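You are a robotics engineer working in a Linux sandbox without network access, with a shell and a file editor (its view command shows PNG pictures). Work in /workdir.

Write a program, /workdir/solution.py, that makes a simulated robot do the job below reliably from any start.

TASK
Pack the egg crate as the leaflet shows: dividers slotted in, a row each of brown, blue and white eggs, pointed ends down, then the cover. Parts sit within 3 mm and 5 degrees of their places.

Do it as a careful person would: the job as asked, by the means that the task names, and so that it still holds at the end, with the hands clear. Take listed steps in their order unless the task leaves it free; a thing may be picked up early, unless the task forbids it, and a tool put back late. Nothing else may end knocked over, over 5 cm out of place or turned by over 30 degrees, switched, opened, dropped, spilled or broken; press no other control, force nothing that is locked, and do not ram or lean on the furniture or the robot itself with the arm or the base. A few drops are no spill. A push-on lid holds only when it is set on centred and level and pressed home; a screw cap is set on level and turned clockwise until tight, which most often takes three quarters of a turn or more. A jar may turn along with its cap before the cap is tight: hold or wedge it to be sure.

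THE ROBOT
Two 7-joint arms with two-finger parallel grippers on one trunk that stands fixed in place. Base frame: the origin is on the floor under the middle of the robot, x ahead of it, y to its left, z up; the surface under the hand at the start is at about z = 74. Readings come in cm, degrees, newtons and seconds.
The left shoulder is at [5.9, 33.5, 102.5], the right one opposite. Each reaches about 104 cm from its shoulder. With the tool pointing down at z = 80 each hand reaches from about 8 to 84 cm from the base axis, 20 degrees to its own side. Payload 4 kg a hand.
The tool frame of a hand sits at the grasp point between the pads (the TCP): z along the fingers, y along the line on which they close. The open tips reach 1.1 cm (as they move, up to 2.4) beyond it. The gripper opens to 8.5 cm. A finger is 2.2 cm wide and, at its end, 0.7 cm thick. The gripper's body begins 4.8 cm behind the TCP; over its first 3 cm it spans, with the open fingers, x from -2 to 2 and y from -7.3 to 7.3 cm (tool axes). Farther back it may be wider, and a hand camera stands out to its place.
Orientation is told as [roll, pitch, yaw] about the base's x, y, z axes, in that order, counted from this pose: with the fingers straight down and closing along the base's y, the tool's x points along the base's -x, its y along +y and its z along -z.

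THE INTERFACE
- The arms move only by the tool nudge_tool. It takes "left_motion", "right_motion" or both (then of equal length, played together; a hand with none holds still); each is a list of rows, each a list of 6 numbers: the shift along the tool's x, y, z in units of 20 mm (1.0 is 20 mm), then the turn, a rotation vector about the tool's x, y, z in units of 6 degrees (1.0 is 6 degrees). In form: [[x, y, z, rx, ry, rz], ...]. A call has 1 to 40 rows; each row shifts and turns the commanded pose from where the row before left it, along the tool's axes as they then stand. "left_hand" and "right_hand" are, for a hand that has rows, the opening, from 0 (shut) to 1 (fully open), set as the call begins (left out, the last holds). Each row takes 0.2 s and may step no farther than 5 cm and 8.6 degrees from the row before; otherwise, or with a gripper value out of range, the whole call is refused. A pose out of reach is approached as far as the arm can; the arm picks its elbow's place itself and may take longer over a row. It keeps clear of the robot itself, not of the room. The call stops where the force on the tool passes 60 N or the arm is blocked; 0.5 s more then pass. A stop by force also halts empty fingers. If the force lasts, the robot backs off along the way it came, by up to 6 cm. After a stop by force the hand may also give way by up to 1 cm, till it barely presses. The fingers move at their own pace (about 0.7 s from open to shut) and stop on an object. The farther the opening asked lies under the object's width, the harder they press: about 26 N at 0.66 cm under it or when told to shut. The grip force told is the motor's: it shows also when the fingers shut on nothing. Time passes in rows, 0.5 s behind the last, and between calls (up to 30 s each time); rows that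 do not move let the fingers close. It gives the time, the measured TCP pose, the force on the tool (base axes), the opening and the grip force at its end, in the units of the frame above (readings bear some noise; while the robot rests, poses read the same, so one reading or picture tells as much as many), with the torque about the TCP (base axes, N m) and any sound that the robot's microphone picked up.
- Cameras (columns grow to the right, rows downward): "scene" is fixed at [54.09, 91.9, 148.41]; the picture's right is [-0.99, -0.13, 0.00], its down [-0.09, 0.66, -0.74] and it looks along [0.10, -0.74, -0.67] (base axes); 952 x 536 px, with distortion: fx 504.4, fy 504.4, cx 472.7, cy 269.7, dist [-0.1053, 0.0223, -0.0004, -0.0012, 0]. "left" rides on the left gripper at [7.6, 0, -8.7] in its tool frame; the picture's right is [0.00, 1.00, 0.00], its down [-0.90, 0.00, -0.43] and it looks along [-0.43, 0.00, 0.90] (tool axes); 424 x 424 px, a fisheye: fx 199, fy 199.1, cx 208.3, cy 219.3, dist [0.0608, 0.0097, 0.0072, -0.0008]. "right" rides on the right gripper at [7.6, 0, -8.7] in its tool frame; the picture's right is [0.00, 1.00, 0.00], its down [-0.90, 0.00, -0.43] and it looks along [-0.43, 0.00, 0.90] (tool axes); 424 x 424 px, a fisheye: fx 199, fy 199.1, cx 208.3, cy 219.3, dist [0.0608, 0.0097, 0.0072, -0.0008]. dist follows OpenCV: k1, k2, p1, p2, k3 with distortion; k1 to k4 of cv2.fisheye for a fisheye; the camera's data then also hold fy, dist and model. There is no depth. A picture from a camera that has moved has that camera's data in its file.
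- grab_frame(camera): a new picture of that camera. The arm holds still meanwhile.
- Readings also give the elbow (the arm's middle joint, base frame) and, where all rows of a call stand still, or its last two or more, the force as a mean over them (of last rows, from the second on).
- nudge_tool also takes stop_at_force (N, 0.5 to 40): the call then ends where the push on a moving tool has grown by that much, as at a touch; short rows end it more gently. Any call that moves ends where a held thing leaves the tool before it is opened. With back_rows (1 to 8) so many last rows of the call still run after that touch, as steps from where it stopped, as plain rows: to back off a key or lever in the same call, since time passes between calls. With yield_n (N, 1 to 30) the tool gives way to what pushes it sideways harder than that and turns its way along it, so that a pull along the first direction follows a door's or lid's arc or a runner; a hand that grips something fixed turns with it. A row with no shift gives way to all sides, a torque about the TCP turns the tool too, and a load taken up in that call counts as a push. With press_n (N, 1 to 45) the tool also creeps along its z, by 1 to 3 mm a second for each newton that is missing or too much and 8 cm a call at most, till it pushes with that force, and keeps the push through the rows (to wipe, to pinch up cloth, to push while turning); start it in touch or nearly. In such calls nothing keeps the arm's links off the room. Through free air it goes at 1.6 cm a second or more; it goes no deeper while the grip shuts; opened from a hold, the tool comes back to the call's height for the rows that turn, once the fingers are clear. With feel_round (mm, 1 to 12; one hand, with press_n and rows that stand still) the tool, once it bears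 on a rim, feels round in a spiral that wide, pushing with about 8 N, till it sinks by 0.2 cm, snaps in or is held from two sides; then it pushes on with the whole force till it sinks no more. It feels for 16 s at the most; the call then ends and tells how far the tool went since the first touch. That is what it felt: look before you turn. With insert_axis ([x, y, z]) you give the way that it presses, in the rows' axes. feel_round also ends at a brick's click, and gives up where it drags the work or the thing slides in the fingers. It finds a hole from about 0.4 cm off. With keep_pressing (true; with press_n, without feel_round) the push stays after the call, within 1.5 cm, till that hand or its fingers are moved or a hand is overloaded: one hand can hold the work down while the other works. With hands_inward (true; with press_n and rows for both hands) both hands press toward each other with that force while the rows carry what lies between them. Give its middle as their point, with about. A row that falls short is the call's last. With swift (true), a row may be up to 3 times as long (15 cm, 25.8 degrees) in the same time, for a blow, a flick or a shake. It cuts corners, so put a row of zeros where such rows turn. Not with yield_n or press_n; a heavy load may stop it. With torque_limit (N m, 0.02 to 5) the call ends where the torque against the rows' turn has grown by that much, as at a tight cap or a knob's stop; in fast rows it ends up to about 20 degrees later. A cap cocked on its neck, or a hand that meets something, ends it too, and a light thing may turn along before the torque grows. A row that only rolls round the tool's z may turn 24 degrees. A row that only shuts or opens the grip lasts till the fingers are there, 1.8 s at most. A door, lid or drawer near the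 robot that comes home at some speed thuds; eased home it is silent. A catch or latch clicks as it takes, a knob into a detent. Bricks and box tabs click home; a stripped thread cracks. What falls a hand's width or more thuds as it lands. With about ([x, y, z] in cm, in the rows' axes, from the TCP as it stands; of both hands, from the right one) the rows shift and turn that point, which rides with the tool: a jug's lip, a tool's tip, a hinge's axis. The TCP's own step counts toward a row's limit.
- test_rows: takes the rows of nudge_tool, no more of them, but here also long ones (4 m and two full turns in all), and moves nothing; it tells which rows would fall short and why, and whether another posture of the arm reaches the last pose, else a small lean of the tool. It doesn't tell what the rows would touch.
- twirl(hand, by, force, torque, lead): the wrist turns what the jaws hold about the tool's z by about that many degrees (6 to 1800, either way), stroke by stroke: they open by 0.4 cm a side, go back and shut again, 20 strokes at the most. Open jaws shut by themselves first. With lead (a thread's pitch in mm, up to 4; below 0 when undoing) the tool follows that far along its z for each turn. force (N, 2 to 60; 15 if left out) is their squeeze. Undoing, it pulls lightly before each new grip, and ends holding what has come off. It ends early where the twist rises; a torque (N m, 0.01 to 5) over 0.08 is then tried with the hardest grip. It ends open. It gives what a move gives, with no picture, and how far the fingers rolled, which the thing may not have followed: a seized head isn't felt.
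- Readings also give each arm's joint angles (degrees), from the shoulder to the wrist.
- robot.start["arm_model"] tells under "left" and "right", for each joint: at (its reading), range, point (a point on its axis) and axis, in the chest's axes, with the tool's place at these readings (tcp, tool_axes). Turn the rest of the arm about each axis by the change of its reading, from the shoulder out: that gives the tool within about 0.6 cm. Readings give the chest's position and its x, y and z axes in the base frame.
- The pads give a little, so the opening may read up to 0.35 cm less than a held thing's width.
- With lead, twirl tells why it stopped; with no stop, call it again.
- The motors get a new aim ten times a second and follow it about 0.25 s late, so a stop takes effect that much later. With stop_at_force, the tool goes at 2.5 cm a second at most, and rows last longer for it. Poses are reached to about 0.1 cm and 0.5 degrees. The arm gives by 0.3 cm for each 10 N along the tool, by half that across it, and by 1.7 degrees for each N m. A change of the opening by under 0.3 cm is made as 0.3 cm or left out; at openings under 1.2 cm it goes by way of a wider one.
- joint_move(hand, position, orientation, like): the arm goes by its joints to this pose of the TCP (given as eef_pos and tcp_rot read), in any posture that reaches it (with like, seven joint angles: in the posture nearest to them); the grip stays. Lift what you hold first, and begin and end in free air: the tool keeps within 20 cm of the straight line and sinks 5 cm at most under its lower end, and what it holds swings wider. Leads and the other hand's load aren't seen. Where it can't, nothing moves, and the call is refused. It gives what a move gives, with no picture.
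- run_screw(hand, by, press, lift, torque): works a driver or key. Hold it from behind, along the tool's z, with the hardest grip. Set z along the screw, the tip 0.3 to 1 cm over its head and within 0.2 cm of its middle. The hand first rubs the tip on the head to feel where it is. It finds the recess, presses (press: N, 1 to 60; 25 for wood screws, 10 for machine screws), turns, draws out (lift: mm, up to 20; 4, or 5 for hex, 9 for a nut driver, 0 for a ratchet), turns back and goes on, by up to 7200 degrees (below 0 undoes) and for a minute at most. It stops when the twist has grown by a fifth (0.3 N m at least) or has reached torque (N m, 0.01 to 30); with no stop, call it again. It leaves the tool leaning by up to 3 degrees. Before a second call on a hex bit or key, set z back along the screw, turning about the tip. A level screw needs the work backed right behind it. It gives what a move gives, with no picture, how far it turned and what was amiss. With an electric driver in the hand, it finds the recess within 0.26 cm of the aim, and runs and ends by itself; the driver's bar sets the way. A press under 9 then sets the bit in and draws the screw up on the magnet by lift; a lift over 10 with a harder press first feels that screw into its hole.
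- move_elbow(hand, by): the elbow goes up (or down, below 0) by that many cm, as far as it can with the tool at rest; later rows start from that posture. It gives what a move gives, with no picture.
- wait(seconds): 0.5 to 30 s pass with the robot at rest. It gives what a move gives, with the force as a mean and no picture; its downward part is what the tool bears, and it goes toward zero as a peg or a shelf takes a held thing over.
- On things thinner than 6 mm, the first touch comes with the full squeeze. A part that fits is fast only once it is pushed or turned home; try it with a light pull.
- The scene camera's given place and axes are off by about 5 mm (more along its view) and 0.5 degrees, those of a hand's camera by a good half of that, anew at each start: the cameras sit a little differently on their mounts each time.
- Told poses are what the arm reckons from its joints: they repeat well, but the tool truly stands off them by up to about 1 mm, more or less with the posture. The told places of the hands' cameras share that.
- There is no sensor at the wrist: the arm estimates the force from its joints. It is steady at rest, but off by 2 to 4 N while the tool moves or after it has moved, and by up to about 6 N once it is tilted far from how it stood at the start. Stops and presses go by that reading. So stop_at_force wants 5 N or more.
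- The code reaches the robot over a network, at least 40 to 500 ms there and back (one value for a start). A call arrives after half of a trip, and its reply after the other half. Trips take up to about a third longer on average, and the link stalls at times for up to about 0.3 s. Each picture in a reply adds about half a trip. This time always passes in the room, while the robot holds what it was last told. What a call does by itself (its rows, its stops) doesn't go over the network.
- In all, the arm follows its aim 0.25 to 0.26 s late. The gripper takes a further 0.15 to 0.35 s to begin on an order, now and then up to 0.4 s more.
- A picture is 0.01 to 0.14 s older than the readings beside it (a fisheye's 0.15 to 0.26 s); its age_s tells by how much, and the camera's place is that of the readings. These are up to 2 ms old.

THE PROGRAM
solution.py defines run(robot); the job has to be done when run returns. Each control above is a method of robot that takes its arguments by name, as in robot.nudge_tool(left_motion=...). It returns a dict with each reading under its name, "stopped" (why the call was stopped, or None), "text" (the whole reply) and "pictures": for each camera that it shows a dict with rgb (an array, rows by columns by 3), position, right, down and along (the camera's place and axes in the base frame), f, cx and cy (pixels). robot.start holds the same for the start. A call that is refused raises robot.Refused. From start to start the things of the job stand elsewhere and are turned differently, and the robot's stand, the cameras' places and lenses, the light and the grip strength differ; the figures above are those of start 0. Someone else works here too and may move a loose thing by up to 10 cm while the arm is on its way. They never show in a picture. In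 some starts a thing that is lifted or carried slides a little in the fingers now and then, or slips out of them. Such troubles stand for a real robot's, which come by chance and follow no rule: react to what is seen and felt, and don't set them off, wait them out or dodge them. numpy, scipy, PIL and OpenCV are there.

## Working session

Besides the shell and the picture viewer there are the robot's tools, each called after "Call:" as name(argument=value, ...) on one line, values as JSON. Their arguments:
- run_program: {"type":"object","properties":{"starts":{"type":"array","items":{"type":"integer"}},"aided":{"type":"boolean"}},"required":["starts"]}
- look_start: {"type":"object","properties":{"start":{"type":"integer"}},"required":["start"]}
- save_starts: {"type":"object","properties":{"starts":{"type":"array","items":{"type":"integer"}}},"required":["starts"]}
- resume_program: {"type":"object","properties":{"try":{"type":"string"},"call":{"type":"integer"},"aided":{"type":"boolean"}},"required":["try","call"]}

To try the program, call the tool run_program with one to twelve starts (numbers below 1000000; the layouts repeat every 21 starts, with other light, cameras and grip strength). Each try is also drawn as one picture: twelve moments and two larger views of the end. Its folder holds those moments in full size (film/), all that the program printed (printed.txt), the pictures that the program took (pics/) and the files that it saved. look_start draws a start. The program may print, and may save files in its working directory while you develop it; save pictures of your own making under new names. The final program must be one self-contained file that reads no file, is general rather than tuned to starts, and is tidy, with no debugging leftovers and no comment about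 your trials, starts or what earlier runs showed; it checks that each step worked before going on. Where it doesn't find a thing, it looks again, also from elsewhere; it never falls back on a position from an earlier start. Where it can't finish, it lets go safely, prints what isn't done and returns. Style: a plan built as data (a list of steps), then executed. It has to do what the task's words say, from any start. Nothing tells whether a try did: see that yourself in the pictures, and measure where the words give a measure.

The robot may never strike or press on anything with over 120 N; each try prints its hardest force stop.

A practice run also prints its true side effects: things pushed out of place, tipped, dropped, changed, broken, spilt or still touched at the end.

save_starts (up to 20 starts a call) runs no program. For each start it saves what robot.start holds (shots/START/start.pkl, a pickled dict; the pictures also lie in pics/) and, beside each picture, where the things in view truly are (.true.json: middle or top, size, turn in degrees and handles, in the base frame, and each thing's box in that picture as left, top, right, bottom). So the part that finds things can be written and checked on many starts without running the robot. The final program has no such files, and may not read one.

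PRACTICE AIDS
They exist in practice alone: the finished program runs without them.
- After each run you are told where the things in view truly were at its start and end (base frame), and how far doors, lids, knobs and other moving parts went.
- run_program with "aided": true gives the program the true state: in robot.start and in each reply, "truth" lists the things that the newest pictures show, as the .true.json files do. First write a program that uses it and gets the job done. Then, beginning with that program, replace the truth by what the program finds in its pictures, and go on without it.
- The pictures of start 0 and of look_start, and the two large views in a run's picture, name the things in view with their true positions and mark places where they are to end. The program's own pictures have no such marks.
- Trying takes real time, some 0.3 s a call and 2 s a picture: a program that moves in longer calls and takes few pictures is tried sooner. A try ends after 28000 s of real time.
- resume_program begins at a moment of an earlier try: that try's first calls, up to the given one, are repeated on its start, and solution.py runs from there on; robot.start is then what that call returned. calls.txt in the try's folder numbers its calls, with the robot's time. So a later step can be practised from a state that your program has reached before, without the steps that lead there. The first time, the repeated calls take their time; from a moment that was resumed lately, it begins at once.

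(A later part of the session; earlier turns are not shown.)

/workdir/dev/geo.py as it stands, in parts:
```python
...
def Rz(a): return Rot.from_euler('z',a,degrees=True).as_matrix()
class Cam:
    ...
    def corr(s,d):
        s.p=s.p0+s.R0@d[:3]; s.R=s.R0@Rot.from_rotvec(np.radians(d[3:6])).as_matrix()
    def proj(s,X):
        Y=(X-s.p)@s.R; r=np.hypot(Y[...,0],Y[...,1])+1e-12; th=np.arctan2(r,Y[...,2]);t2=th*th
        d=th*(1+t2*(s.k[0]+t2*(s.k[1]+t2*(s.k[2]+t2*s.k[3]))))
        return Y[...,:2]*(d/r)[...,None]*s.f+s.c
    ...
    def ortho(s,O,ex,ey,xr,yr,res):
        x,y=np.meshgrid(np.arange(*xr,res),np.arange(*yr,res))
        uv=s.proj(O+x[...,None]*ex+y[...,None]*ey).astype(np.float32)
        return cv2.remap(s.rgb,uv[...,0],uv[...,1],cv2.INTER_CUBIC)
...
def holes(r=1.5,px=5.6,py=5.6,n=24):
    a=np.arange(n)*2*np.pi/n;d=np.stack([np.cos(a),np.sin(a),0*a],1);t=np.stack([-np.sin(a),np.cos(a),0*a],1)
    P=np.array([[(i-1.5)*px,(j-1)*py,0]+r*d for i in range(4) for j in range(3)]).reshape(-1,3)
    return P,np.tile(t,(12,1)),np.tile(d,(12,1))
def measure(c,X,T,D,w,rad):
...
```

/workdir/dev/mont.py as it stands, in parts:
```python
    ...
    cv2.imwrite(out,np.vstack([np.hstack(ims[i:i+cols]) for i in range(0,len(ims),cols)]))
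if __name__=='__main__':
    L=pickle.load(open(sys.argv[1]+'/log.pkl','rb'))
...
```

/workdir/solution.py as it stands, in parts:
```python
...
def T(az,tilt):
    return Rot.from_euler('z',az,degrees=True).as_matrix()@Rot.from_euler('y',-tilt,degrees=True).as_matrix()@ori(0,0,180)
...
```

Call:
run_program(starts=[0,3,11,14,16,23], aided=true)

```text
start 0: the program ran to its end; ended at 142 s after 110 calls; force stops 0; side effects: none; picture: runs/005_start0/film.png
truly, at the start (base frame, cm): egg crate middle [70.8, 15.0, 75.7], turned -101.0 degrees; long divider middle [48.8, 28.7, 75.7], turned -67.0 degrees; long divider middle [51.9, 30.0, 75.7], turned -67.0 degrees; short divider middle [49.4, -10.1, 75.7], turned -91.0 degrees; short divider middle [52.8, -10.1, 75.7], turned -91.0 degrees; short divider middle [56.2, -10.2, 75.7], turned -91.0 degrees; white egg middle [70.5, -29.6, 77.4], turned -98.0 degrees; white egg middle [66.8, -9.7, 77.4], turned -98.0 degrees; white egg middle [77.7, -24.1, 77.4], turned -98.0 degrees; white egg middle [72.3, -16.9, 77.4], turned -98.0 degrees; blue egg middle [65.1, -22.4, 77.4], turned -98.0 degrees; blue egg middle [76.9, -30.4, 77.4], turned -98.0 degrees; blue egg middle [73.1, -10.5, 77.4], turned -98.0 degrees; blue egg middle [78.6, -17.7, 77.4], turned -98.0 degrees; brown egg middle [71.4, -23.2, 77.4], turned -98.0 degrees; brown egg middle [65.9, -16.0, 77.4], turned -98.0 degrees
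truly, at the end (base frame, cm): egg crate middle [70.8, 15.0, 75.7], turned -101.0 degrees; long divider middle [48.8, 28.7, 75.7], turned -67.0 degrees; long divider middle [51.9, 30.0, 75.7], turned -67.0 degrees; short divider middle [49.4, -10.1, 75.7], turned -91.0 degrees; short divider middle [52.8, -10.1, 75.7], turned -91.0 degrees; short divider middle [56.2, -10.2, 75.7], turned -91.0 degrees; white egg middle [70.5, -29.6, 77.4], turned -98.0 degrees; white egg middle [66.8, -9.7, 77.4], turned -98.0 degrees; white egg middle [77.7, -24.1, 77.4], turned -98.0 degrees; white egg middle [72.3, -16.9, 77.4], turned -98.0 degrees; blue egg middle [65.1, -22.4, 77.4], turned -98.0 degrees; blue egg middle [76.9, -30.4, 77.4], turned -98.0 degrees; blue egg middle [73.1, -10.5, 77.4], turned -98.0 degrees; blue egg middle [78.6, -17.7, 77.4], turned -98.0 degrees; brown egg middle [71.4, -23.2, 77.4], turned -98.0 degrees; brown egg middle [65.9, -16.0, 77.4], turned -98.0 degrees
  0.   0. 180.] -> [64.01, 45.98, 88.01] [-0.2, 0.2, 179.9] F [1.1, 0.3, -0.2] op 8.51 0.0 t 68.1 None [] 1.5s
go left [70 40 88] [  0. -10.  90.] -> [70.01, 39.98, 87.9] [0.2, -9.9, 89.9] F [-0.1, 0.5, -0.1] op 8.51 0.1 t 72.6 None [] 1.5s
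go left [50.35 29.35 84.  ] [ 0. 20. 90.] -> [50.32, 29.52, 83.97] [-0.1, 19.4, 89.7] F [1.3, 0.2, 0.1] op 8.51 0.0 t 76.5 None [] 1.7s
go left [50.35 29.35 81.  ] [ -0.  25. 135.] -> [50.27, 29.38, 80.99] [0.2, 25.4, 135.2] F [0.6, 0.8, -0.1] op 8.51 0.0 t 79.8 None [] 1.0s
go left [50.35 29.35 81.  ] [  0.   5. 180.] -> [50.37, 29.35, 81.07] [-0.2, 4.9, -179.9] F [0.8, -0.5, -1.0] op 8.51 0.1 t 83.4 None [] 1.7s
go left [50 45 98] [  0.  25. 180.] -> [50.08, 45.0, 98.01] [0.3, 25.0, 179.8] F [0.9, -1.5, -2.0] op 8.51 0.0 t 86.7 None [] 1.6s
go right [ 52.8  -10.13  84.  ] [  0.  20. -90.] -> [52.77, -10.16, 84.08] [0.1, 20.1, -89.9] F [0.1, -0.6, -0.8] op 8.51 0.1 t 90.2 None [] 3.1s
go right [ 52.8  -10.13  82.  ] [   0.   25. -135.] -> [52.87, -10.1, 82.06] [-0.1, 25.0, -134.9] F [1.6, 0.5, -1.3] op 8.51 0.2 t 93.7 None [] 1.8s
go right [ 50.8  -10.13  82.  ] [  0.   5. 180.] -> [50.76, -10.04, 82.03] [0.2, 5.1, 179.6] F [0.3, 0.2, -2.2] op 8.51 0.0 t 97.2 None [] 1.8s
go right [ 68 -18  90] [  0.  25. 180.] -> [68.03, -18.04, 89.9] [-0.3, 25.1, -179.9] F [1.6, 1.2, -0.2] op 8.51 0.0 t 101.0 None [] 1.9s
go right [ 70 -18  85] [   0.   35. -135.] -> [70.04, -17.95, 84.99] [-0.1, 34.8, -135.3] F [0.5, 0.5, -1.5] op 8.51 0.0 t 104.3 None [] 2.2s
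go right [ 62 -18  85] [  0.   0. 180.] -> [61.96, -17.99, 85.02] [0.3, 0.2, 180.0] F [0.6, 0.5, -1.2] op 8.51 0.0 t 108.1 None [] 1.7s
go right [ 74 -18  85] [ -0.  55. 180.] -> [74.04, -17.96, 84.92] [-0.1, 54.6, -180.0] F [1.4, 1.3, -4.4] op 8.51 0.1 t 112.1 None [] 2.1s
go right [65.8 12.  92. ] [  -0.   35. -145.] -> [65.82, 11.97, 92.07] [-0.2, 35.2, -145.0] F [1.1, 0.1, -2.1] op 8.51 0.1 t 117.1 None [] 2.6s
go right [67.8 13.  84. ] [  -0.   40. -145.] -> [67.79, 12.95, 84.06] [0.1, 40.2, -145.0] F [2.4, -1.1, -3.3] op 8.51 0.1 t 120.0 None [] 1.0s
go right [66.8 12.  85. ] [   0.   30. -105.] -> [66.72, 12.14, 85.03] [-0.2, 29.7, -105.1] F [1.2, 0.6, -1.9] op 8.51 0.2 t 124.0 None [] 1.4s
go right [65.8 11.  85. ] [  0.  30. 180.] -> [65.84, 10.94, 85.04] [-0.1, 30.1, -180.0] F [1.5, 1.1, -3.2] op 8.51 0.1 t 128.2 None [] 1.7s
go right [62.8  7.  85. ] [   0.   10. -145.] -> [62.81, 6.97, 85.01] [-0.1, 10.3, -145.2] F [1.2, 1.1, -2.2] op 8.51 0.0 t 131.6 None [] 1.4s

start 3: the program ran to its end; ended at 137 s after 110 calls; force stops 0; side effects: none; picture: runs/005_start3/film.png
truly, at the start (base frame, cm): egg crate middle [72.8, 13.6, 75.7], turned -82.0 degrees; long divider middle [49.7, 30.5, 75.7], turned -107.0 degrees; long divider middle [52.9, 29.5, 75.7], turned -107.0 degrees; short divider middle [47.5, -4.9, 75.7], turned -79.0 degrees; short divider middle [50.9, -4.2, 75.7], turned -79.0 degrees; short divider middle [54.2, -3.6, 75.7], turned -79.0 degrees; white egg middle [71.1, -28.1, 77.4], turned -88.0 degrees; white egg middle [63.9, -9.1, 77.4], turned -88.0 degrees; white egg middle [77.3, -21.4, 77.4], turned -88.0 degrees; white egg middle [70.6, -15.3, 77.4], turned -88.0 degrees; blue egg middle [64.5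, -21.9, 77.4], turned -88.0 degrees; blue egg middle [77.5, -27.8, 77.4], turned -88.0 degrees; blue egg middle [70.3, -8.9, 77.4], turned -88.0 degrees; blue egg middle [77.0, -15.0, 77.4], turned -88.0 degrees; brown egg middle [70.9, -21.7, 77.4], turned -88.0 degrees; brown egg middle [64.2, -15.5, 77.4], turned -88.0 degrees
truly, at the end (base frame, cm): egg crate middle [72.8, 13.6, 75.7], turned -82.0 degrees; long divider middle [49.7, 30.5, 75.7], turned -107.0 degrees; long divider middle [52.9, 29.5, 75.7], turned -107.0 degrees; short divider middle [47.5, -4.9, 75.7], turned -79.0 degrees; short divider middle [50.9, -4.2, 75.7], turned -79.0 degrees; short divider middle [54.2, -3.6, 75.7], turned -79.0 degrees; white egg middle [71.1, -28.1, 77.4], turned -88.0 degrees; white egg middle [63.9, -9.1, 77.4], turned -88.0 degrees; white egg middle [77.3, -21.4, 77.4], turned -88.0 degrees; white egg middle [70.6, -15.3, 77.4], turned -88.0 degrees; blue egg middle [64.5, -21.9, 77.4], turned -88.0 degrees; blue egg middle [77.5, -27.8, 77.4], turned -88.0 degrees; blue egg middle [70.3, -8.9, 77.4], turned -88.0 degrees; blue egg middle [77.0, -15.0, 77.4], turned -88.0 degrees; brown egg middle [70.9, -21.7, 77.4], turned -88.0 degrees; brown egg middle [64.2, -15.5, 77.4], turned -88.0 degrees
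None [] 3.3s
go left [64 46 88] [  0.   0. 180.] -> [64.01, 46.02, 87.99] [-0.3, 0.4, -179.8] F [-2.2, 2.1, 0.7] op 8.48 0.0 t 65.3 None [] 2.4s
go left [70 40 88] [  0. -10.  90.] -> [70.06, 40.0, 88.02] [0.2, -10.1, 89.9] F [-1.2, 0.4, 1.8] op 8.48 0.1 t 70.0 None [] 2.4s
go left [51.3 30.  84. ] [ 0. 20. 90.] -> [51.29, 30.01, 84.07] [0.2, 20.0, 90.2] F [-1.7, 2.4, 0.0] op 8.48 0.1 t 73.9 None [] 1.9s
go left [51.3 30.  81. ] [ -0.  25. 135.] -> [51.35, 29.98, 81.04] [-0.3, 25.2, 135.0] F [-1.6, 1.4, 0.6] op 8.48 0.0 t 77.1 None [] 1.6s
go left [51.3 30.  81. ] [  0.   5. 180.] -> [51.26, 30.05, 81.04] [-0.2, 5.0, 179.8] F [-1.1, 0.5, 0.4] op 8.48 0.0 t 80.6 None [] 1.8s
go left [50 45 98] [  0.  25. 180.] -> [50.03, 45.17, 97.9] [0.3, 24.7, -179.9] F [0.7, 0.5, 1.0] op 8.48 0.0 t 83.8 None [] 1.6s
go right [50.87 -4.23 84.  ] [  0.  20. -90.] -> [50.9, -4.19, 84.05] [0.1, 20.1, -89.9] F [-0.7, 1.8, 0.4] op 8.52 0.1 t 86.9 None [] 1.9s
go right [50.87 -4.23 82.  ] [   0.   25. -135.] -> [50.75, -4.16, 81.96] [0.0, 24.8, -135.1] F [-1.0, 1.5, 1.4] op 8.52 0.0 t 90.8 None [] 1.4s
go right [48.87 -4.23 82.  ] [  0.   5. 180.] -> [48.94, -4.23, 82.08] [0.1, 5.1, -179.8] F [-1.2, 1.2, 0.4] op 8.52 0.1 t 95.0 None [] 1.5s
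go right [ 68 -18  90] [  0.  25. 180.] -> [68.05, -18.09, 89.85] [-0.1, 24.6, 180.0] F [-0.6, 1.6, -0.7] op 8.52 0.1 t 99.1 None [] 1.9s
go right [ 70 -18  85] [   0.   35. -135.] -> [70.01, -18.0, 85.06] [0.2, 35.4, -135.0] F [-2.4, 1.5, 0.3] op 8.52 0.0 t 102.4 None [] 1.4s
go right [ 62 -18  85] [  0.   0. 180.] -> [61.9, -17.98, 85.14] [0.1, 0.0, -179.9] F [0.7, 1.1, 0.3] op 8.52 0.1 t 106.0 None [] 1.7s
go right [ 74 -18  85] [ -0.  55. 180.] -> [74.06, -18.05, 85.01] [-0.2, 54.8, 179.5] F [-1.9, 0.8, 1.3] op 8.52 0.1 t 109.6 None [] 1.6s
go right [67.8 10.6 92. ] [  -0.   35. -145.] -> [67.69, 10.52, 91.9] [0.2, 34.9, -144.7] F [-1.4, 2.4, -0.1] op 8.52 0.1 t 113.9 None [] 2.0s
go right [69.8 11.6 84. ] [  -0.   40. -145.] -> [69.94, 11.64, 84.21] [0.1, 40.1, -144.7] F [-1.7, 1.2, 1.2] op 8.52 0.3 t 116.6 None [] 0.9s
go right [68.8 10.6 85. ] [   0.   30. -105.] -> [68.74, 10.62, 84.98] [0.3, 30.0, -105.1] F [-0.4, 2.0, -0.6] op 8.52 0.1 t 119.8 None [] 1.3s
go right [67.8  9.6 85. ] [  0.  30. 180.] -> [67.84, 9.58, 84.9] [-0.4, 30.1, 179.6] F [-0.9, 2.0, 0.2] op 8.52 0.0 t 124.0 None [] 2.1s
go right [64.8  5.6 85. ] [   0.   10. -145.] -> [64.76, 5.49, 85.03] [-0.1, 9.8, -144.8] F [-0.8, 1.5, 0.9] op 8.52 0.0 t 127.2 None [] 1.2s

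start 11: the program ran to its end; ended at 176 s after 110 calls; force stops 0; side effects: none; picture: runs/005_start11/film.png
truly, at the start (base frame, cm): egg crate middle [73.0, 12.7, 75.7], turned -86.0 degrees; long divider middle [48.2, 35.3, 75.7], turned -92.0 degrees; long divider middle [51.6, 35.2, 75.7], turned -92.0 degrees; short divider middle [48.3, 0.1, 75.7], turned -109.0 degrees; short divider middle [51.5, -1.0, 75.7], turned -109.0 degrees; short divider middle [54.7, -2.1, 75.7], turned -109.0 degrees; white egg middle [70.6, -28.6, 77.4], turned -95.0 degrees; white egg middle [66.0, -8.9, 77.4], turned -95.0 degrees; white egg middle [77.5, -22.8, 77.4], turned -95.0 degrees; white egg middle [71.8, -15.8, 77.4], turned -95.0 degrees; blue egg middle [64.8, -21.6, 77.4], turned -95.0 degrees; blue egg middle [76.9, -29.2, 77.4], turned -95.0 degrees; blue egg middle [72.4, -9.5, 77.4], turned -95.0 degrees; blue egg middle [78.1, -16.4, 77.4], turned -95.0 degrees; brown egg middle [71.2, -22.2, 77.4], turned -95.0 degrees; brown egg middle [65.4, -15.3, 77.4], turned -95.0 degrees
truly, at the end (base frame, cm): egg crate middle [73.0, 12.7, 75.7], turned -86.0 degrees; long divider middle [48.2, 35.3, 75.7], turned -92.0 degrees; long divider middle [51.6, 35.2, 75.7], turned -92.0 degrees; short divider middle [48.3, 0.1, 75.7], turned -109.0 degrees; short divider middle [51.5, -1.0, 75.7], turned -109.0 degrees; short divider middle [54.7, -2.1, 75.7], turned -109.0 degrees; white egg middle [70.6, -28.6, 77.4], turned -95.0 degrees; white egg middle [66.0, -8.9, 77.4], turned -95.0 degrees; white egg middle [77.5, -22.8, 77.4], turned -95.0 degrees; white egg middle [71.8, -15.8, 77.4], turned -95.0 degrees; blue egg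 middle [64.8, -21.6, 77.4], turned -95.0 degrees; blue egg middle [76.9, -29.2, 77.4], turned -95.0 degrees; blue egg middle [72.4, -9.5, 77.4], turned -95.0 degrees; blue egg middle [78.1, -16.4, 77.4], turned -95.0 degrees; brown egg middle [71.2, -22.2, 77.4], turned -95.0 degrees; brown egg middle [65.4, -15.3, 77.4], turned -95.0 degrees
3s
go left [64 46 88] [  0.   0. 180.] -> [63.98, 46.04, 88.02] [-0.1, -0.1, 179.9] F [-0.2, 0.4, -0.3] op 8.51 0.0 t 82.2 None [] 2.6s
go left [70 40 88] [  0. -10.  90.] -> [70.06, 40.0, 87.99] [-0.2, -9.9, 90.2] F [-2.3, -0.3, 0.5] op 8.51 0.0 t 87.5 None [] 2.8s
go left [49.9  35.25 84.  ] [ 0. 20. 90.] -> [49.87, 35.27, 84.06] [0.2, 19.9, 90.1] F [-2.2, 0.3, 2.0] op 8.51 0.0 t 92.4 None [] 1.6s
go left [49.9  35.25 81.  ] [ -0.  25. 135.] -> [49.91, 35.34, 80.99] [0.0, 25.1, 135.3] F [-1.3, 3.8, -0.9] op 8.51 0.1 t 96.7 None [] 1.1s
go left [49.9  35.25 81.  ] [  0.   5. 180.] -> [49.9, 35.26, 81.1] [-0.2, 4.9, 179.9] F [-0.3, 0.8, 1.4] op 8.51 0.1 t 101.1 None [] 1.2s
go left [50 45 98] [  0.  25. 180.] -> [49.99, 45.03, 97.78] [0.1, 25.0, -179.9] F [-1.4, 2.4, -1.0] op 8.51 0.1 t 105.9 None [] 2.0s
go right [51.5 -1.  84. ] [  0.  20. -90.] -> [51.48, -0.98, 83.94] [0.0, 19.9, -89.8] F [1.9, 0.4, 1.1] op 8.51 0.0 t 109.3 None [] 2.3s
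go right [51.5 -1.  82. ] [   0.   25. -135.] -> [51.48, -0.96, 81.99] [-0.2, 25.2, -135.1] F [-0.7, -1.0, 0.2] op 8.51 0.0 t 113.4 None [] 1.7s
go right [49.5 -1.  82. ] [  0.   5. 180.] -> [49.47, -0.92, 82.0] [0.1, 4.9, -179.6] F [0.1, 0.2, -0.6] op 8.51 0.1 t 117.9 None [] 2.5s
go right [ 68 -18  90] [  0.  25. 180.] -> [67.98, -18.14, 90.0] [-0.1, 24.9, 179.6] F [0.2, 0.4, -0.9] op 8.51 0.1 t 122.6 None [] 2.1s
go right [ 70 -18  85] [   0.   35. -135.] -> [70.02, -17.99, 84.93] [0.1, 35.2, -135.2] F [-0.4, 1.2, -0.1] op 8.51 0.0 t 127.0 None [] 1.8s
go right [ 62 -18  85] [  0.   0. 180.] -> [61.95, -18.01, 85.07] [-0.1, -0.1, -179.9] F [1.5, 0.1, 0.2] op 8.51 0.1 t 131.6 None [] 1.9s
go right [ 74 -18  85] [ -0.  55. 180.] -> [74.03, -18.17, 84.88] [0.5, 54.7, -179.6] F [0.8, 0.5, -1.6] op 8.51 0.0 t 137.6 None [] 3.1s
go right [68.   9.7 92. ] [  -0.   35. -145.] -> [67.95, 9.83, 92.13] [-0.1, 35.3, -145.0] F [0.1, -1.6, 0.6] op 8.51 0.2 t 143.7 None [] 2.9s
go right [70.  10.7 84. ] [  -0.   40. -145.] -> [69.92, 10.81, 83.95] [0.1, 39.7, -144.9] F [1.4, -0.1, 2.2] op 8.51 0.0 t 148.0 None [] 1.7s
go right [69.   9.7 85. ] [   0.   30. -105.] -> [68.98, 9.61, 84.93] [0.2, 30.0, -104.9] F [0.2, 0.9, 1.9] op 8.51 0.0 t 153.1 None [] 1.9s
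go right [68.   8.7 85. ] [  0.  30. 180.] -> [68.13, 8.79, 84.92] [-0.3, 30.0, -173.3] F [0.9, 0.3, 0.0] op 8.51 0.1 t 158.6 None [] 2.5s
go right [65.   4.7 85. ] [   0.   10. -145.] -> [64.95, 4.68, 85.06] [0.2, 9.8, -145.2] F [1.8, 1.4, -0.7] op 8.51 0.1 t 162.6 None [] 1.4s

start 14: the program ran to its end; ended at 135 s after 110 calls; force stops 0; side effects: none; picture: runs/005_start14/film.png
truly, at the start (base frame, cm): egg crate middle [68.4, 15.6, 75.7], turned -86.0 degrees; long divider middle [48.1, 36.8, 75.7], turned -70.0 degrees; long divider middle [51.3, 38.0, 75.7], turned -70.0 degrees; short divider middle [46.7, -12.6, 75.7], turned -80.0 degrees; short divider middle [50.1, -12.0, 75.7], turned -80.0 degrees; short divider middle [53.4, -11.4, 75.7], turned -80.0 degrees; white egg middle [69.0, -25.6, 77.4], turned -88.0 degrees; white egg middle [62.0, -6.6, 77.4], turned -88.0 degrees; white egg middle [75.2, -19.0, 77.4], turned -88.0 degrees; white egg middle [68.6, -12.8, 77.4], turned -88.0 degrees; blue egg middle [62.4, -19.4, 77.4], turned -88.0 degrees; blue egg middle [75.4, -25.4, 77.4], turned -88.0 degrees; blue egg middle [68.4, -6.4, 77.4], turned -88.0 degrees; blue egg middle [75.0, -12.6, 77.4], turned -88.0 degrees; brown egg middle [68.8, -19.2, 77.4], turned -88.0 degrees; brown egg middle [62.2, -13.0, 77.4], turned -88.0 degrees
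truly, at the end (base frame, cm): egg crate middle [68.4, 15.6, 75.7], turned -86.0 degrees; long divider middle [48.1, 36.8, 75.7], turned -70.0 degrees; long divider middle [51.3, 38.0, 75.7], turned -70.0 degrees; short divider middle [46.7, -12.6, 75.7], turned -80.0 degrees; short divider middle [50.1, -12.0, 75.7], turned -80.0 degrees; short divider middle [53.4, -11.4, 75.7], turned -80.0 degrees; white egg middle [69.0, -25.6, 77.4], turned -88.0 degrees; white egg middle [62.0, -6.6, 77.4], turned -88.0 degrees; white egg middle [75.2, -19.0, 77.4], turned -88.0 degrees; white egg middle [68.6, -12.8, 77.4], turned -88.0 degrees; blue egg middle [62.4, -19.4, 77.4], turned -88.0 degrees; blue egg middle [75.4, -25.4, 77.4], turned -88.0 degrees; blue egg middle [68.4, -6.4, 77.4], turned -88.0 degrees; blue egg middle [75.0, -12.6, 77.4], turned -88.0 degrees; brown egg middle [68.8, -19.2, 77.4], turned -88.0 degrees; brown egg middle [62.2, -13.0, 77.4], turned -88.0 degrees
88] [  0.   0. 180.] -> [64.08, 46.03, 88.04] [-0.3, 0.3, 179.7] F [0.2, 0.5, 0.1] op 8.48 0.0 t 65.5 None [] 1.8s
go left [70 40 88] [  0. -10.  90.] -> [70.02, 39.99, 87.99] [-0.1, -10.0, 90.1] F [0.0, -0.8, -0.4] op 8.48 0.0 t 69.9 None [] 1.4s
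go left [49.7 37.4 84. ] [ 0. 20. 90.] -> [49.63, 37.45, 84.13] [0.3, 19.6, 90.0] F [0.2, 0.6, 0.3] op 8.48 0.1 t 73.4 None [] 1.4s
go left [49.7 37.4 81. ] [ -0.  25. 135.] -> [49.7, 37.47, 80.97] [0.0, 25.1, 135.2] F [0.3, -0.2, 0.3] op 8.48 0.1 t 76.6 None [] 1.2s
go left [49.7 37.4 81. ] [  0.   5. 180.] -> [49.72, 37.47, 81.02] [0.0, 4.8, -179.8] F [-0.6, 0.3, -0.5] op 8.48 0.0 t 80.0 None [] 1.2s
go left [50 45 98] [  0.  25. 180.] -> [49.99, 44.92, 97.86] [0.1, 25.3, 179.9] F [-0.6, -1.0, -0.8] op 8.48 0.0 t 83.7 None [] 1.9s
go right [ 50.07 -12.    84.  ] [  0.  20. -90.] -> [50.2, -12.04, 83.89] [0.3, 19.9, -89.8] F [0.3, 0.5, -0.9] op 8.52 0.1 t 86.8 None [] 3.0s
go right [ 50.07 -12.    82.  ] [   0.   25. -135.] -> [50.08, -11.94, 82.07] [0.1, 24.8, -135.4] F [-0.7, 0.5, 1.1] op 8.52 0.1 t 90.0 None [] 1.7s
go right [ 48.07 -12.    82.  ] [  0.   5. 180.] -> [48.0, -12.01, 82.03] [-0.1, 5.1, -180.0] F [-0.4, -1.0, 0.3] op 8.52 0.0 t 93.3 None [] 1.7s
go right [ 68 -18  90] [  0.  25. 180.] -> [68.06, -18.03, 89.88] [-0.1, 24.7, 179.7] F [-0.1, 0.2, 0.0] op 8.52 0.1 t 96.9 None [] 1.9s
go right [ 70 -18  85] [   0.   35. -135.] -> [69.98, -17.97, 85.06] [-0.1, 34.6, -134.9] F [-0.8, -0.4, 0.4] op 8.52 0.0 t 100.3 None [] 1.6s
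go right [ 62 -18  85] [  0.   0. 180.] -> [61.93, -17.93, 85.05] [0.3, -0.2, 180.0] F [0.5, -0.9, -0.8] op 8.52 0.1 t 103.8 None [] 1.8s
go right [ 74 -18  85] [ -0.  55. 180.] -> [74.03, -17.97, 85.06] [-0.5, 54.9, 179.5] F [-0.7, -1.6, 0.4] op 8.52 0.1 t 107.4 None [] 1.7s
go right [63.4 12.6 92. ] [  -0.   35. -145.] -> [63.57, 12.58, 91.94] [0.3, 35.0, -145.1] F [-0.3, -1.0, -1.4] op 8.52 0.0 t 112.1 None [] 2.6s
go right [65.4 13.6 84. ] [  -0.   40. -145.] -> [65.41, 13.61, 84.15] [-0.2, 40.1, -145.0] F [-1.0, -0.8, 0.9] op 8.52 0.2 t 114.7 None [] 1.0s
go right [64.4 12.6 85. ] [   0.   30. -105.] -> [64.42, 12.61, 84.96] [0.1, 29.9, -105.0] F [-1.5, -0.9, -0.1] op 8.52 0.0 t 118.0 None [] 1.2s
go right [63.4 11.6 85. ] [  0.  30. 180.] -> [63.42, 11.66, 85.0] [-0.2, 30.0, -179.9] F [-1.5, -0.6, 1.1] op 8.52 0.1 t 122.0 None [] 1.4s
go right [60.4  7.6 85. ] [   0.   10. -145.] -> [60.39, 7.6, 85.07] [0.3, 10.1, -145.0] F [0.4, 0.7, -1.0] op 8.52 0.1 t 125.2 None [] 0.9s

start 16: the program ran to its end; ended at 153 s after 110 calls; force stops 0; side effects: none; picture: runs/005_start16/film.png
truly, at the start (base frame, cm): egg crate middle [69.5, 16.5, 75.7], turned -88.0 degrees; long divider middle [45.4, 33.2, 75.7], turned -90.0 degrees; long divider middle [48.8, 33.2, 75.7], turned -90.0 degrees; short divider middle [46.1, -2.2, 75.7], turned -96.0 degrees; short divider middle [49.5, -2.5, 75.7], turned -96.0 degrees; short divider middle [52.9, -2.9, 75.7], turned -96.0 degrees; white egg middle [68.5, -26.3, 77.4], turned -105.0 degrees; white egg middle [67.1, -6.1, 77.4], turned -105.0 degrees; white egg middle [76.3, -21.7, 77.4], turned -105.0 degrees; white egg middle [71.7, -13.9, 77.4], turned -105.0 degrees; blue egg middle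 [63.9, -18.5, 77.4], turned -105.0 degrees; blue egg middle [74.7, -27.9, 77.4], turned -105.0 degrees; blue egg middle [73.3, -7.8, 77.4], turned -105.0 degrees; blue egg middle [77.9, -15.6, 77.4], turned -105.0 degrees; brown egg middle [70.1, -20.1, 77.4], turned -105.0 degrees; brown egg middle [65.5, -12.3, 77.4], turned -105.0 degrees
truly, at the end (base frame, cm): egg crate middle [70.4, 13.5, 75.7], turned -88.0 degrees; long divider middle [45.4, 33.2, 75.7], turned -90.0 degrees; long divider middle [48.8, 33.2, 75.7], turned -90.0 degrees; short divider middle [46.1, -2.2, 75.7], turned -96.0 degrees; short divider middle [49.5, -2.5, 75.7], turned -96.0 degrees; short divider middle [52.9, -2.9, 75.7], turned -96.0 degrees; white egg middle [68.5, -26.3, 77.4], turned -105.0 degrees; white egg middle [67.1, -6.1, 77.4], turned -105.0 degrees; white egg middle [76.3, -21.7, 77.4], turned -105.0 degrees; white egg middle [71.7, -13.9, 77.4], turned -105.0 degrees; blue egg middle [63.9, -18.5, 77.4], turned -105.0 degrees; blue egg middle [74.7, -27.9, 77.4], turned -105.0 degrees; blue egg middle [73.3, -7.8, 77.4], turned -105.0 degrees; blue egg middle [77.9, -15.6, 77.4], turned -105.0 degrees; brown egg middle [70.1, -20.1, 77.4], turned -105.0 degrees; brown egg middle [65.5, -12.3, 77.4], turned -105.0 degrees
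 0.0 t 67.7 None [] 1.5s
go left [64 46 88] [  0.   0. 180.] -> [64.09, 45.99, 88.0] [0.2, 0.2, 180.0] F [0.8, -0.9, 0.1] op 8.46 0.0 t 72.4 None [] 1.7s
go left [70 40 88] [  0. -10.  90.] -> [70.05, 40.04, 87.92] [0.1, -10.0, 90.2] F [-1.0, 1.7, -1.2] op 8.46 0.1 t 77.2 None [] 2.0s
go left [47.1 33.2 84. ] [ 0. 20. 90.] -> [47.06, 33.37, 83.87] [0.1, 19.7, 90.1] F [-0.7, -0.1, 0.4] op 8.46 0.1 t 82.1 None [] 2.3s
go left [47.1 33.2 81. ] [ -0.  25. 135.] -> [47.15, 33.2, 81.03] [0.1, 24.8, 135.0] F [0.4, 0.1, 1.4] op 8.46 0.0 t 85.7 None [] 1.8s
go left [47.1 33.2 81. ] [  0.   5. 180.] -> [47.11, 33.24, 81.11] [0.0, 5.3, -179.7] F [-1.3, -0.3, 0.1] op 8.46 0.0 t 89.4 None [] 2.3s
go left [50 45 98] [  0.  25. 180.] -> [50.0, 45.0, 97.93] [0.1, 25.0, 179.8] F [-0.1, 1.0, 0.4] op 8.46 0.0 t 93.0 None [] 1.6s
go right [49.5  -2.53 84.  ] [  0.  20. -90.] -> [49.39, -2.43, 84.02] [-0.3, 19.8, -89.9] F [1.0, 0.1, 0.1] op 8.5 0.1 t 96.1 None [] 2.5s
go right [49.5  -2.53 82.  ] [   0.   25. -135.] -> [49.57, -2.5, 82.06] [0.1, 25.2, -135.2] F [0.2, -0.2, 0.3] op 8.5 0.0 t 99.7 None [] 1.7s
go right [47.5  -2.53 82.  ] [  0.   5. 180.] -> [47.42, -2.49, 81.95] [0.1, 5.1, 179.9] F [-0.1, 1.7, 0.0] op 8.5 0.0 t 103.4 None [] 2.3s
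go right [ 68 -18  90] [  0.  25. 180.] -> [68.07, -18.03, 89.87] [-0.4, 24.8, 180.0] F [-1.0, 0.3, 0.1] op 8.5 0.1 t 107.5 None [] 2.2s
go right [ 70 -18  85] [   0.   35. -135.] -> [70.01, -17.94, 85.02] [-0.1, 34.9, -135.1] F [1.0, 1.8, -0.6] op 8.5 0.0 t 111.3 None [] 1.6s
go right [ 62 -18  85] [  0.   0. 180.] -> [61.99, -18.02, 85.01] [0.2, 0.1, -180.0] F [0.1, 0.6, 0.0] op 8.5 0.1 t 115.2 None [] 1.9s
go right [ 74 -18  85] [ -0.  55. 180.] -> [74.02, -18.09, 84.97] [0.4, 54.9, 179.9] F [-0.5, 0.2, 1.4] op 8.5 0.0 t 119.8 None [] 1.6s
go right [64.5 13.5 92. ] [  -0.   35. -145.] -> [64.4, 13.42, 92.13] [-0.3, 35.3, -144.8] F [-1.0, 2.9, 2.1] op 8.5 0.2 t 125.5 None [] 2.2s
go right [66.5 14.5 84. ] [  -0.   40. -145.] -> [66.48, 14.54, 83.98] [0.1, 39.8, -145.0] F [1.5, 2.8, 0.4] op 8.5 0.0 t 128.6 None [] 1.1s
go right [65.5 13.5 85. ] [   0.   30. -105.] -> [65.52, 13.47, 84.88] [0.1, 30.1, -105.3] F [2.5, -0.3, -0.4] op 8.5 0.1 t 132.9 None [] 1.9s
go right [64.5 12.5 85. ] [  0.  30. 180.] -> [64.49, 12.58, 85.16] [-0.1, 29.9, -179.6] F [0.3, 1.0, 1.0] op 8.5 0.1 t 138.0 None [] 2.5s
go right [61.5  8.5 85. ] [   0.   10. -145.] -> [61.48, 8.46, 85.05] [0.1, 10.1, -145.1] F [-0.3, 2.8, 0.8] op 8.5 0.1 t 141.5 None [] 1.3s

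start 23: the program ran to its end; ended at 147 s after 110 calls; force stops 0; side effects: none; picture: runs/005_start23/film.png
truly, at the start (base frame, cm): egg crate middle [68.5, 13.3, 75.7], turned -90.0 degrees; long divider middle [48.7, 31.8, 75.7], turned -67.0 degrees; long divider middle [51.8, 33.1, 75.7], turned -67.0 degrees; short divider middle [45.5, -9.0, 75.7], turned -93.0 degrees; short divider middle [48.9, -9.2, 75.7], turned -93.0 degrees; short divider middle [52.3, -9.4, 75.7], turned -93.0 degrees; white egg middle [70.3, -28.5, 77.4], turned -92.0 degrees; white egg middle [64.7, -9.1, 77.4], turned -92.0 degrees; white egg middle [77.0, -22.4, 77.4], turned -92.0 degrees; white egg middle [70.8, -15.8, 77.4], turned -92.0 degrees; blue egg middle [64.2, -21.9, 77.4], turned -92.0 degrees; blue egg middle [76.7, -28.8, 77.4], turned -92.0 degrees; blue egg middle [71.1, -9.4, 77.4], turned -92.0 degrees; blue egg middle [77.2, -16.0, 77.4], turned -92.0 degrees; brown egg middle [70.6, -22.2, 77.4], turned -92.0 degrees; brown egg middle [64.4, -15.5, 77.4], turned -92.0 degrees
truly, at the end (base frame, cm): egg crate middle [68.5, 13.3, 75.7], turned -90.0 degrees; long divider middle [48.7, 31.8, 75.7], turned -67.0 degrees; long divider middle [51.8, 33.1, 75.7], turned -67.0 degrees; short divider middle [45.5, -9.0, 75.7], turned -93.0 degrees; short divider middle [48.9, -9.2, 75.7], turned -93.0 degrees; short divider middle [52.3, -9.4, 75.7], turned -93.0 degrees; white egg middle [70.3, -28.5, 77.4], turned -92.0 degrees; white egg middle [64.7, -9.1, 77.4], turned -92.0 degrees; white egg middle [77.0, -22.4, 77.4], turned -92.0 degrees; white egg middle [70.8, -15.8, 77.4], turned -92.0 degrees; blue egg middle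 [64.2, -21.9, 77.4], turned -92.0 degrees; blue egg middle [76.7, -28.8, 77.4], turned -92.0 degrees; blue egg middle [71.1, -9.4, 77.4], turned -92.0 degrees; blue egg middle [77.2, -16.0, 77.4], turned -92.0 degrees; brown egg middle [70.6, -22.2, 77.4], turned -92.0 degrees; brown egg middle [64.4, -15.5, 77.4], turned -92.0 degrees
 [] 1.6s
go left [64 46 88] [  0.   0. 180.] -> [64.0, 46.02, 87.99] [-0.2, -0.2, -179.8] F [0.8, -1.7, -1.0] op 8.51 0.1 t 70.6 None [] 1.6s
go left [70 40 88] [  0. -10.  90.] -> [70.03, 39.97, 88.1] [-0.2, -9.9, 90.1] F [0.2, -2.3, -0.5] op 8.51 0.1 t 75.6 None [] 2.3s
go left [50.25 32.45 84.  ] [ 0. 20. 90.] -> [50.21, 32.51, 84.07] [-0.1, 19.7, 89.8] F [0.0, -1.4, 1.6] op 8.51 0.1 t 79.5 None [] 1.8s
go left [50.25 32.45 81.  ] [ -0.  25. 135.] -> [50.2, 32.42, 80.96] [0.3, 25.3, 135.4] F [0.8, -1.4, 0.2] op 8.51 0.1 t 83.1 None [] 1.8s
go left [50.25 32.45 81.  ] [  0.   5. 180.] -> [50.21, 32.5, 81.03] [-0.1, 4.9, -180.0] F [0.7, -1.6, 0.4] op 8.51 0.1 t 86.8 None [] 2.4s
go left [50 45 98] [  0.  25. 180.] -> [50.04, 44.97, 97.95] [0.1, 24.9, 180.0] F [1.0, -1.5, 0.5] op 8.51 0.0 t 91.1 None [] 2.7s
go right [48.9 -9.2 84. ] [  0.  20. -90.] -> [48.79, -9.1, 83.98] [-0.2, 20.1, -89.8] F [0.3, 0.4, 1.5] op 8.51 0.0 t 94.2 None [] 2.8s
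go right [48.9 -9.2 82. ] [   0.   25. -135.] -> [48.93, -9.15, 81.99] [-0.2, 25.0, -134.7] F [0.2, 0.2, 0.4] op 8.51 0.1 t 97.9 None [] 1.9s
go right [46.9 -9.2 82. ] [  0.   5. 180.] -> [46.84, -9.19, 82.06] [0.1, 5.2, 179.8] F [0.5, 0.5, 1.0] op 8.51 0.1 t 101.7 None [] 2.6s
go right [ 68 -18  90] [  0.  25. 180.] -> [68.03, -18.05, 89.92] [0.0, 24.7, 179.9] F [-0.4, 0.1, -0.1] op 8.51 0.0 t 106.0 None [] 1.9s
go right [ 70 -18  85] [   0.   35. -135.] -> [70.06, -18.02, 84.98] [0.2, 34.9, -134.9] F [-0.1, 0.4, 0.6] op 8.51 0.1 t 109.7 None [] 1.7s
go right [ 62 -18  85] [  0.   0. 180.] -> [62.02, -18.0, 85.01] [-0.2, 0.3, -179.8] F [0.2, -0.3, 1.6] op 8.51 0.1 t 113.6 None [] 1.8s
go right [ 74 -18  85] [ -0.  55. 180.] -> [74.01, -18.02, 84.89] [0.2, 54.5, -180.0] F [0.8, 0.3, -1.1] op 8.51 0.0 t 117.5 None [] 1.3s
go right [63.5 10.3 92. ] [  -0.   35. -145.] -> [63.6, 10.38, 92.02] [0.3, 35.0, -145.2] F [1.3, 0.3, -0.2] op 8.51 0.0 t 122.0 None [] 1.5s
go right [65.5 11.3 84. ] [  -0.   40. -145.] -> [65.56, 11.29, 83.98] [0.0, 40.2, -145.1] F [-0.5, -1.1, 0.0] op 8.51 0.0 t 125.0 None [] 0.9s
go right [64.5 10.3 85. ] [   0.   30. -105.] -> [64.51, 10.28, 85.0] [0.1, 30.0, -104.9] F [0.1, 0.7, 1.2] op 8.51 0.0 t 128.6 None [] 1.7s
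go right [63.5  9.3 85. ] [  0.  30. 180.] -> [63.49, 9.34, 85.03] [0.2, 30.1, -179.6] F [-0.5, -0.1, -0.7] op 8.51 0.1 t 132.9 None [] 2.0s
go right [60.5  5.3 85. ] [   0.   10. -145.] -> [60.46, 5.24, 85.09] [-0.2, 9.9, -145.0] F [0.0, -0.8, 1.1] op 8.51 0.1 t 136.2 None [] 1.7s
```

```bash
cd /workdir; cat > dev/cal1.py <<'EOF'
import sys;sys.path.insert(0,'dev')
from geo import *
np.set_printoptions(suppress=True,linewidth=200)
def W(x,P): return P@Rz(x[2]).T+[x[0],x[1],x[3]]
OUT={}
for st in (0,3,11,14,23):
  L=pickle.load(open('runs/005_start%d/log.pkl'%st,'rb'))
  cr=L[0]['truth0'][0]
  for h in('left','right'):
    C=[Cam(d['pictures'][d['cam']]) for d in L if d['tag']=='crate' and d['cam']==h]
    for c in C: c.img*=130/np.median(c.img[30:200,100:320,1])
    x=np.array([*cr['centre'][:2],cr['yaw'],75.3,1.5,5.6,5.6,0,0,0,0,0,0,0,0,0])
    def setc(x,C=C):
        for c in C: c.corr(x[7:13]); c.f=np.array([199,199.1])*(1+x[13]/100); c.c=np.array([208.3,219.3])+x[14:16]
    for rad in (8,6,4,3,2,2):
        setc(x);P,T,D=holes(*x[4:7]);R=Rz(x[2])
        M=[measure(c,W(x,P),T@R.T,D@R.T,np.array([.4,.4,.2]),rad) for c in C]
        def res(x):
            setc(x);X=W(x,holes(*x[4:7])[0])
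            return np.concatenate([((c.proj(X)-q)*n).sum(1)[ok] for c,(q,n,ok) in zip(C,M)]+[x[13:16]*(.3 if rad<4 else 30),(x[5:7]-5.6)*1000])
        s=least_squares(res,x,loss='soft_l1',f_scale=.3);x=s.x
    print(st,h,cr['centre'],x.round(3),np.median(abs(s.fun)).round(3),len(s.fun))
    setc(x);X=W(x,holes(*x[4:7])[0]);out=[]
    for c,(q,n,ok) in zip(C,M):
        def r(d): return ((c.proj(W(x[:4]+d,holes(*x[4:7])[0]))-q)*n).sum(1)[ok]
        s=least_squares(r,np.zeros(4),loss='cauchy',f_scale=.3);out.append([*s.x,np.median(abs(s.fun))])
    print('    per view std x,y,yaw,z',np.std(out,0)[:4].round(3),'res',np.mean(out,0)[4].round(3))
    OUT[st,h]=x
pickle.dump(OUT,open('/tmp/cal.pkl','wb'))
EOF
python3 dev/cal1.py
```

```text
0 left [70.8, 15.0, 75.7] [  70.785   14.893 -101.45    75.535    1.465    5.6      5.6      0.293   -0.143   -0.455    0.48    -0.339    0.059    0.323   -1.608   -1.477] 0.112 1999
    per view std x,y,yaw,z [0.009 0.011 0.026 0.012] res 0.095
0 right [70.8, 15.0, 75.7] [  70.864   14.933 -101.466   75.527    1.477    5.6      5.6      0.157   -0.139   -0.24     0.611   -0.029   -0.144   -0.132    0.195   -2.368] 0.099 1134
    per view std x,y,yaw,z [0.003 0.007 0.032 0.009] res 0.094
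3 left [72.8, 13.6, 75.7] [ 72.819  13.615 -81.914  75.646   1.452   5.6     5.6     0.062  -0.338   0.19    0.025  -0.107  -0.082   0.523  -0.626  -2.048] 0.143 1823
    per view std x,y,yaw,z [0.013 0.009 0.023 0.025] res 0.127
3 right [72.8, 13.6, 75.7] [ 72.88   13.561 -82.073  75.52    1.472   5.6     5.6     0.081  -0.292  -0.27    0.02   -0.112  -0.074   0.216  -1.485  -1.922] 0.115 897
    per view std x,y,yaw,z [0.008 0.006 0.022 0.01 ] res 0.106
11 left [73.0, 12.7, 75.7] [ 73.017  12.734 -86.558  75.608   1.443   5.6     5.6    -0.302   0.234  -0.058   0.2    -0.47    0.055  -0.069  -2.856  -0.698] 0.167 2079
    per view std x,y,yaw,z [0.011 0.019 0.047 0.019] res 0.13
11 right [73.0, 12.7, 75.7] [ 73.071  12.647 -86.386  75.571   1.455   5.6     5.6     0.119   0.412  -0.265   0.089   0.073   0.183  -0.286  -0.952  -0.917] 0.117 1225
    per view std x,y,yaw,z [0.011 0.005 0.021 0.02 ] res 0.109
14 left [68.4, 15.6, 75.7] [ 68.366  15.608 -85.787  75.662   1.471   5.6     5.6    -0.007  -0.147  -0.347   0.109  -0.483   0.128   0.124  -1.645  -1.146] 0.116 1989
    per view std x,y,yaw,z [0.014 0.006 0.012 0.011] res 0.1
14 right [68.4, 15.6, 75.7] [ 68.449  15.595 -85.748  75.495   1.472   5.6     5.6    -0.007  -0.014  -0.122   0.212   0.085  -0.035   0.037  -0.062  -1.464] 0.134 903
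    per view std x,y,yaw,z [0.01  0.013 0.021 0.008] res 0.115
23 left [68.5, 13.3, 75.7] [ 68.655  13.173 -89.53   75.616   1.48    5.6     5.6    -0.066  -0.232   0.03    0.365   0.122  -0.3    -0.085   0.449  -2.405] 0.136 1669
    per view std x,y,yaw,z [0.012 0.007 0.042 0.021] res 0.124
23 right [68.5, 13.3, 75.7] [ 68.573  13.352 -89.612  75.594   1.468   5.6     5.6    -0.272   0.257   0.28    0.388  -0.256   0.095   0.042  -0.85   -0.324] 0.104 1043
    per view std x,y,yaw,z [0.002 0.004 0.03  0.011] res 0.108
```

```bash
cd /workdir; cat > dev/orth.py <<'EOF'
import sys;sys.path.insert(0,'dev')
from geo import *
OUT=pickle.load(open('/tmp/cal.pkl','rb'))
def cams(st,tag,h):
    L=pickle.load(open('runs/005_start%d/log.pkl'%st,'rb'));x=OUT[st,h]
    C=[Cam(d['pictures'][d['cam']]) for d in L if d['tag']==tag and d['cam']==h]
    for c in C: c.corr(x[7:13]); c.f=np.array([199,199.1])*(1+x[13]/100); c.c=np.array([208.3,219.3])+x[14:16]
    return C,x
def show(c,O,ex,ey,xr,yr,res=0.025):
    im=np.ascontiguousarray(c.ortho(np.array(O,float),ex,ey,xr,yr,res)[:,:,::-1])
    for x in range(int(np.ceil(xr[0])),int(xr[1])+1):
        u=int(round((x-xr[0])/res));cv2.line(im,(u,0),(u,10),(0,0,255),1);cv2.putText(im,str(x),(u-6,22),0,.35,(0,0,255),1)
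        for y in range(int(np.ceil(yr[0])),int(yr[1])+1): cv2.circle(im,(u,int(round((y-yr[0])/res))),1,(255,0,0),-1)
    for y in range(int(np.ceil(yr[0])),int(yr[1])+1):
        v=int(round((y-yr[0])/res));cv2.putText(im,str(y),(2,v+4),0,.35,(0,0,255),1)
    return im
if __name__=='__main__':
    C,x=cams(23,'crate','left');R=Rz(x[2])
    a=show(C[4],[x[0],x[1],77.4],R[:,0],R[:,1],(-14,14),(0,11.5))
    C,_=cams(23,'cover','left')
    ez=np.array([0,0,1.])
    C2,_=cams(23,'long','left');R2=Rz(-67)
    b=show(C2[2],[51.83,33.1,75.7]-R2[:,1]*-0.2,R2[:,0],-ez,(-14,14),(-2.5,2.5))
    C3,_=cams(23,'short','right');R3=Rz(-93)
    c=show(C3[2],np.array([48.95,-9.2,75.7])+R3[:,1]*0.2,R3[:,0],-ez,(-14,14),(-2.5,2.5))
    d=show(C2[0],[50.3,32.4,75.6],R2[:,0],R2[:,1],(-14,14),(-4.5,4.5))
    cv2.imwrite('/tmp/a.png',np.vstack([a,b,c,d]))
    ims=[show(c,[69,45,81.0],Rz(-90)[:,0],Rz(-90)[:,1],(-17,17),(-14,14),0.05) for c in C]
    cv2.imwrite('/tmp/b.png',np.vstack([np.hstack(ims[:2]),np.hstack(ims[2:])]))
EOF
python3 dev/orth.py
```

```text
(no output)
```

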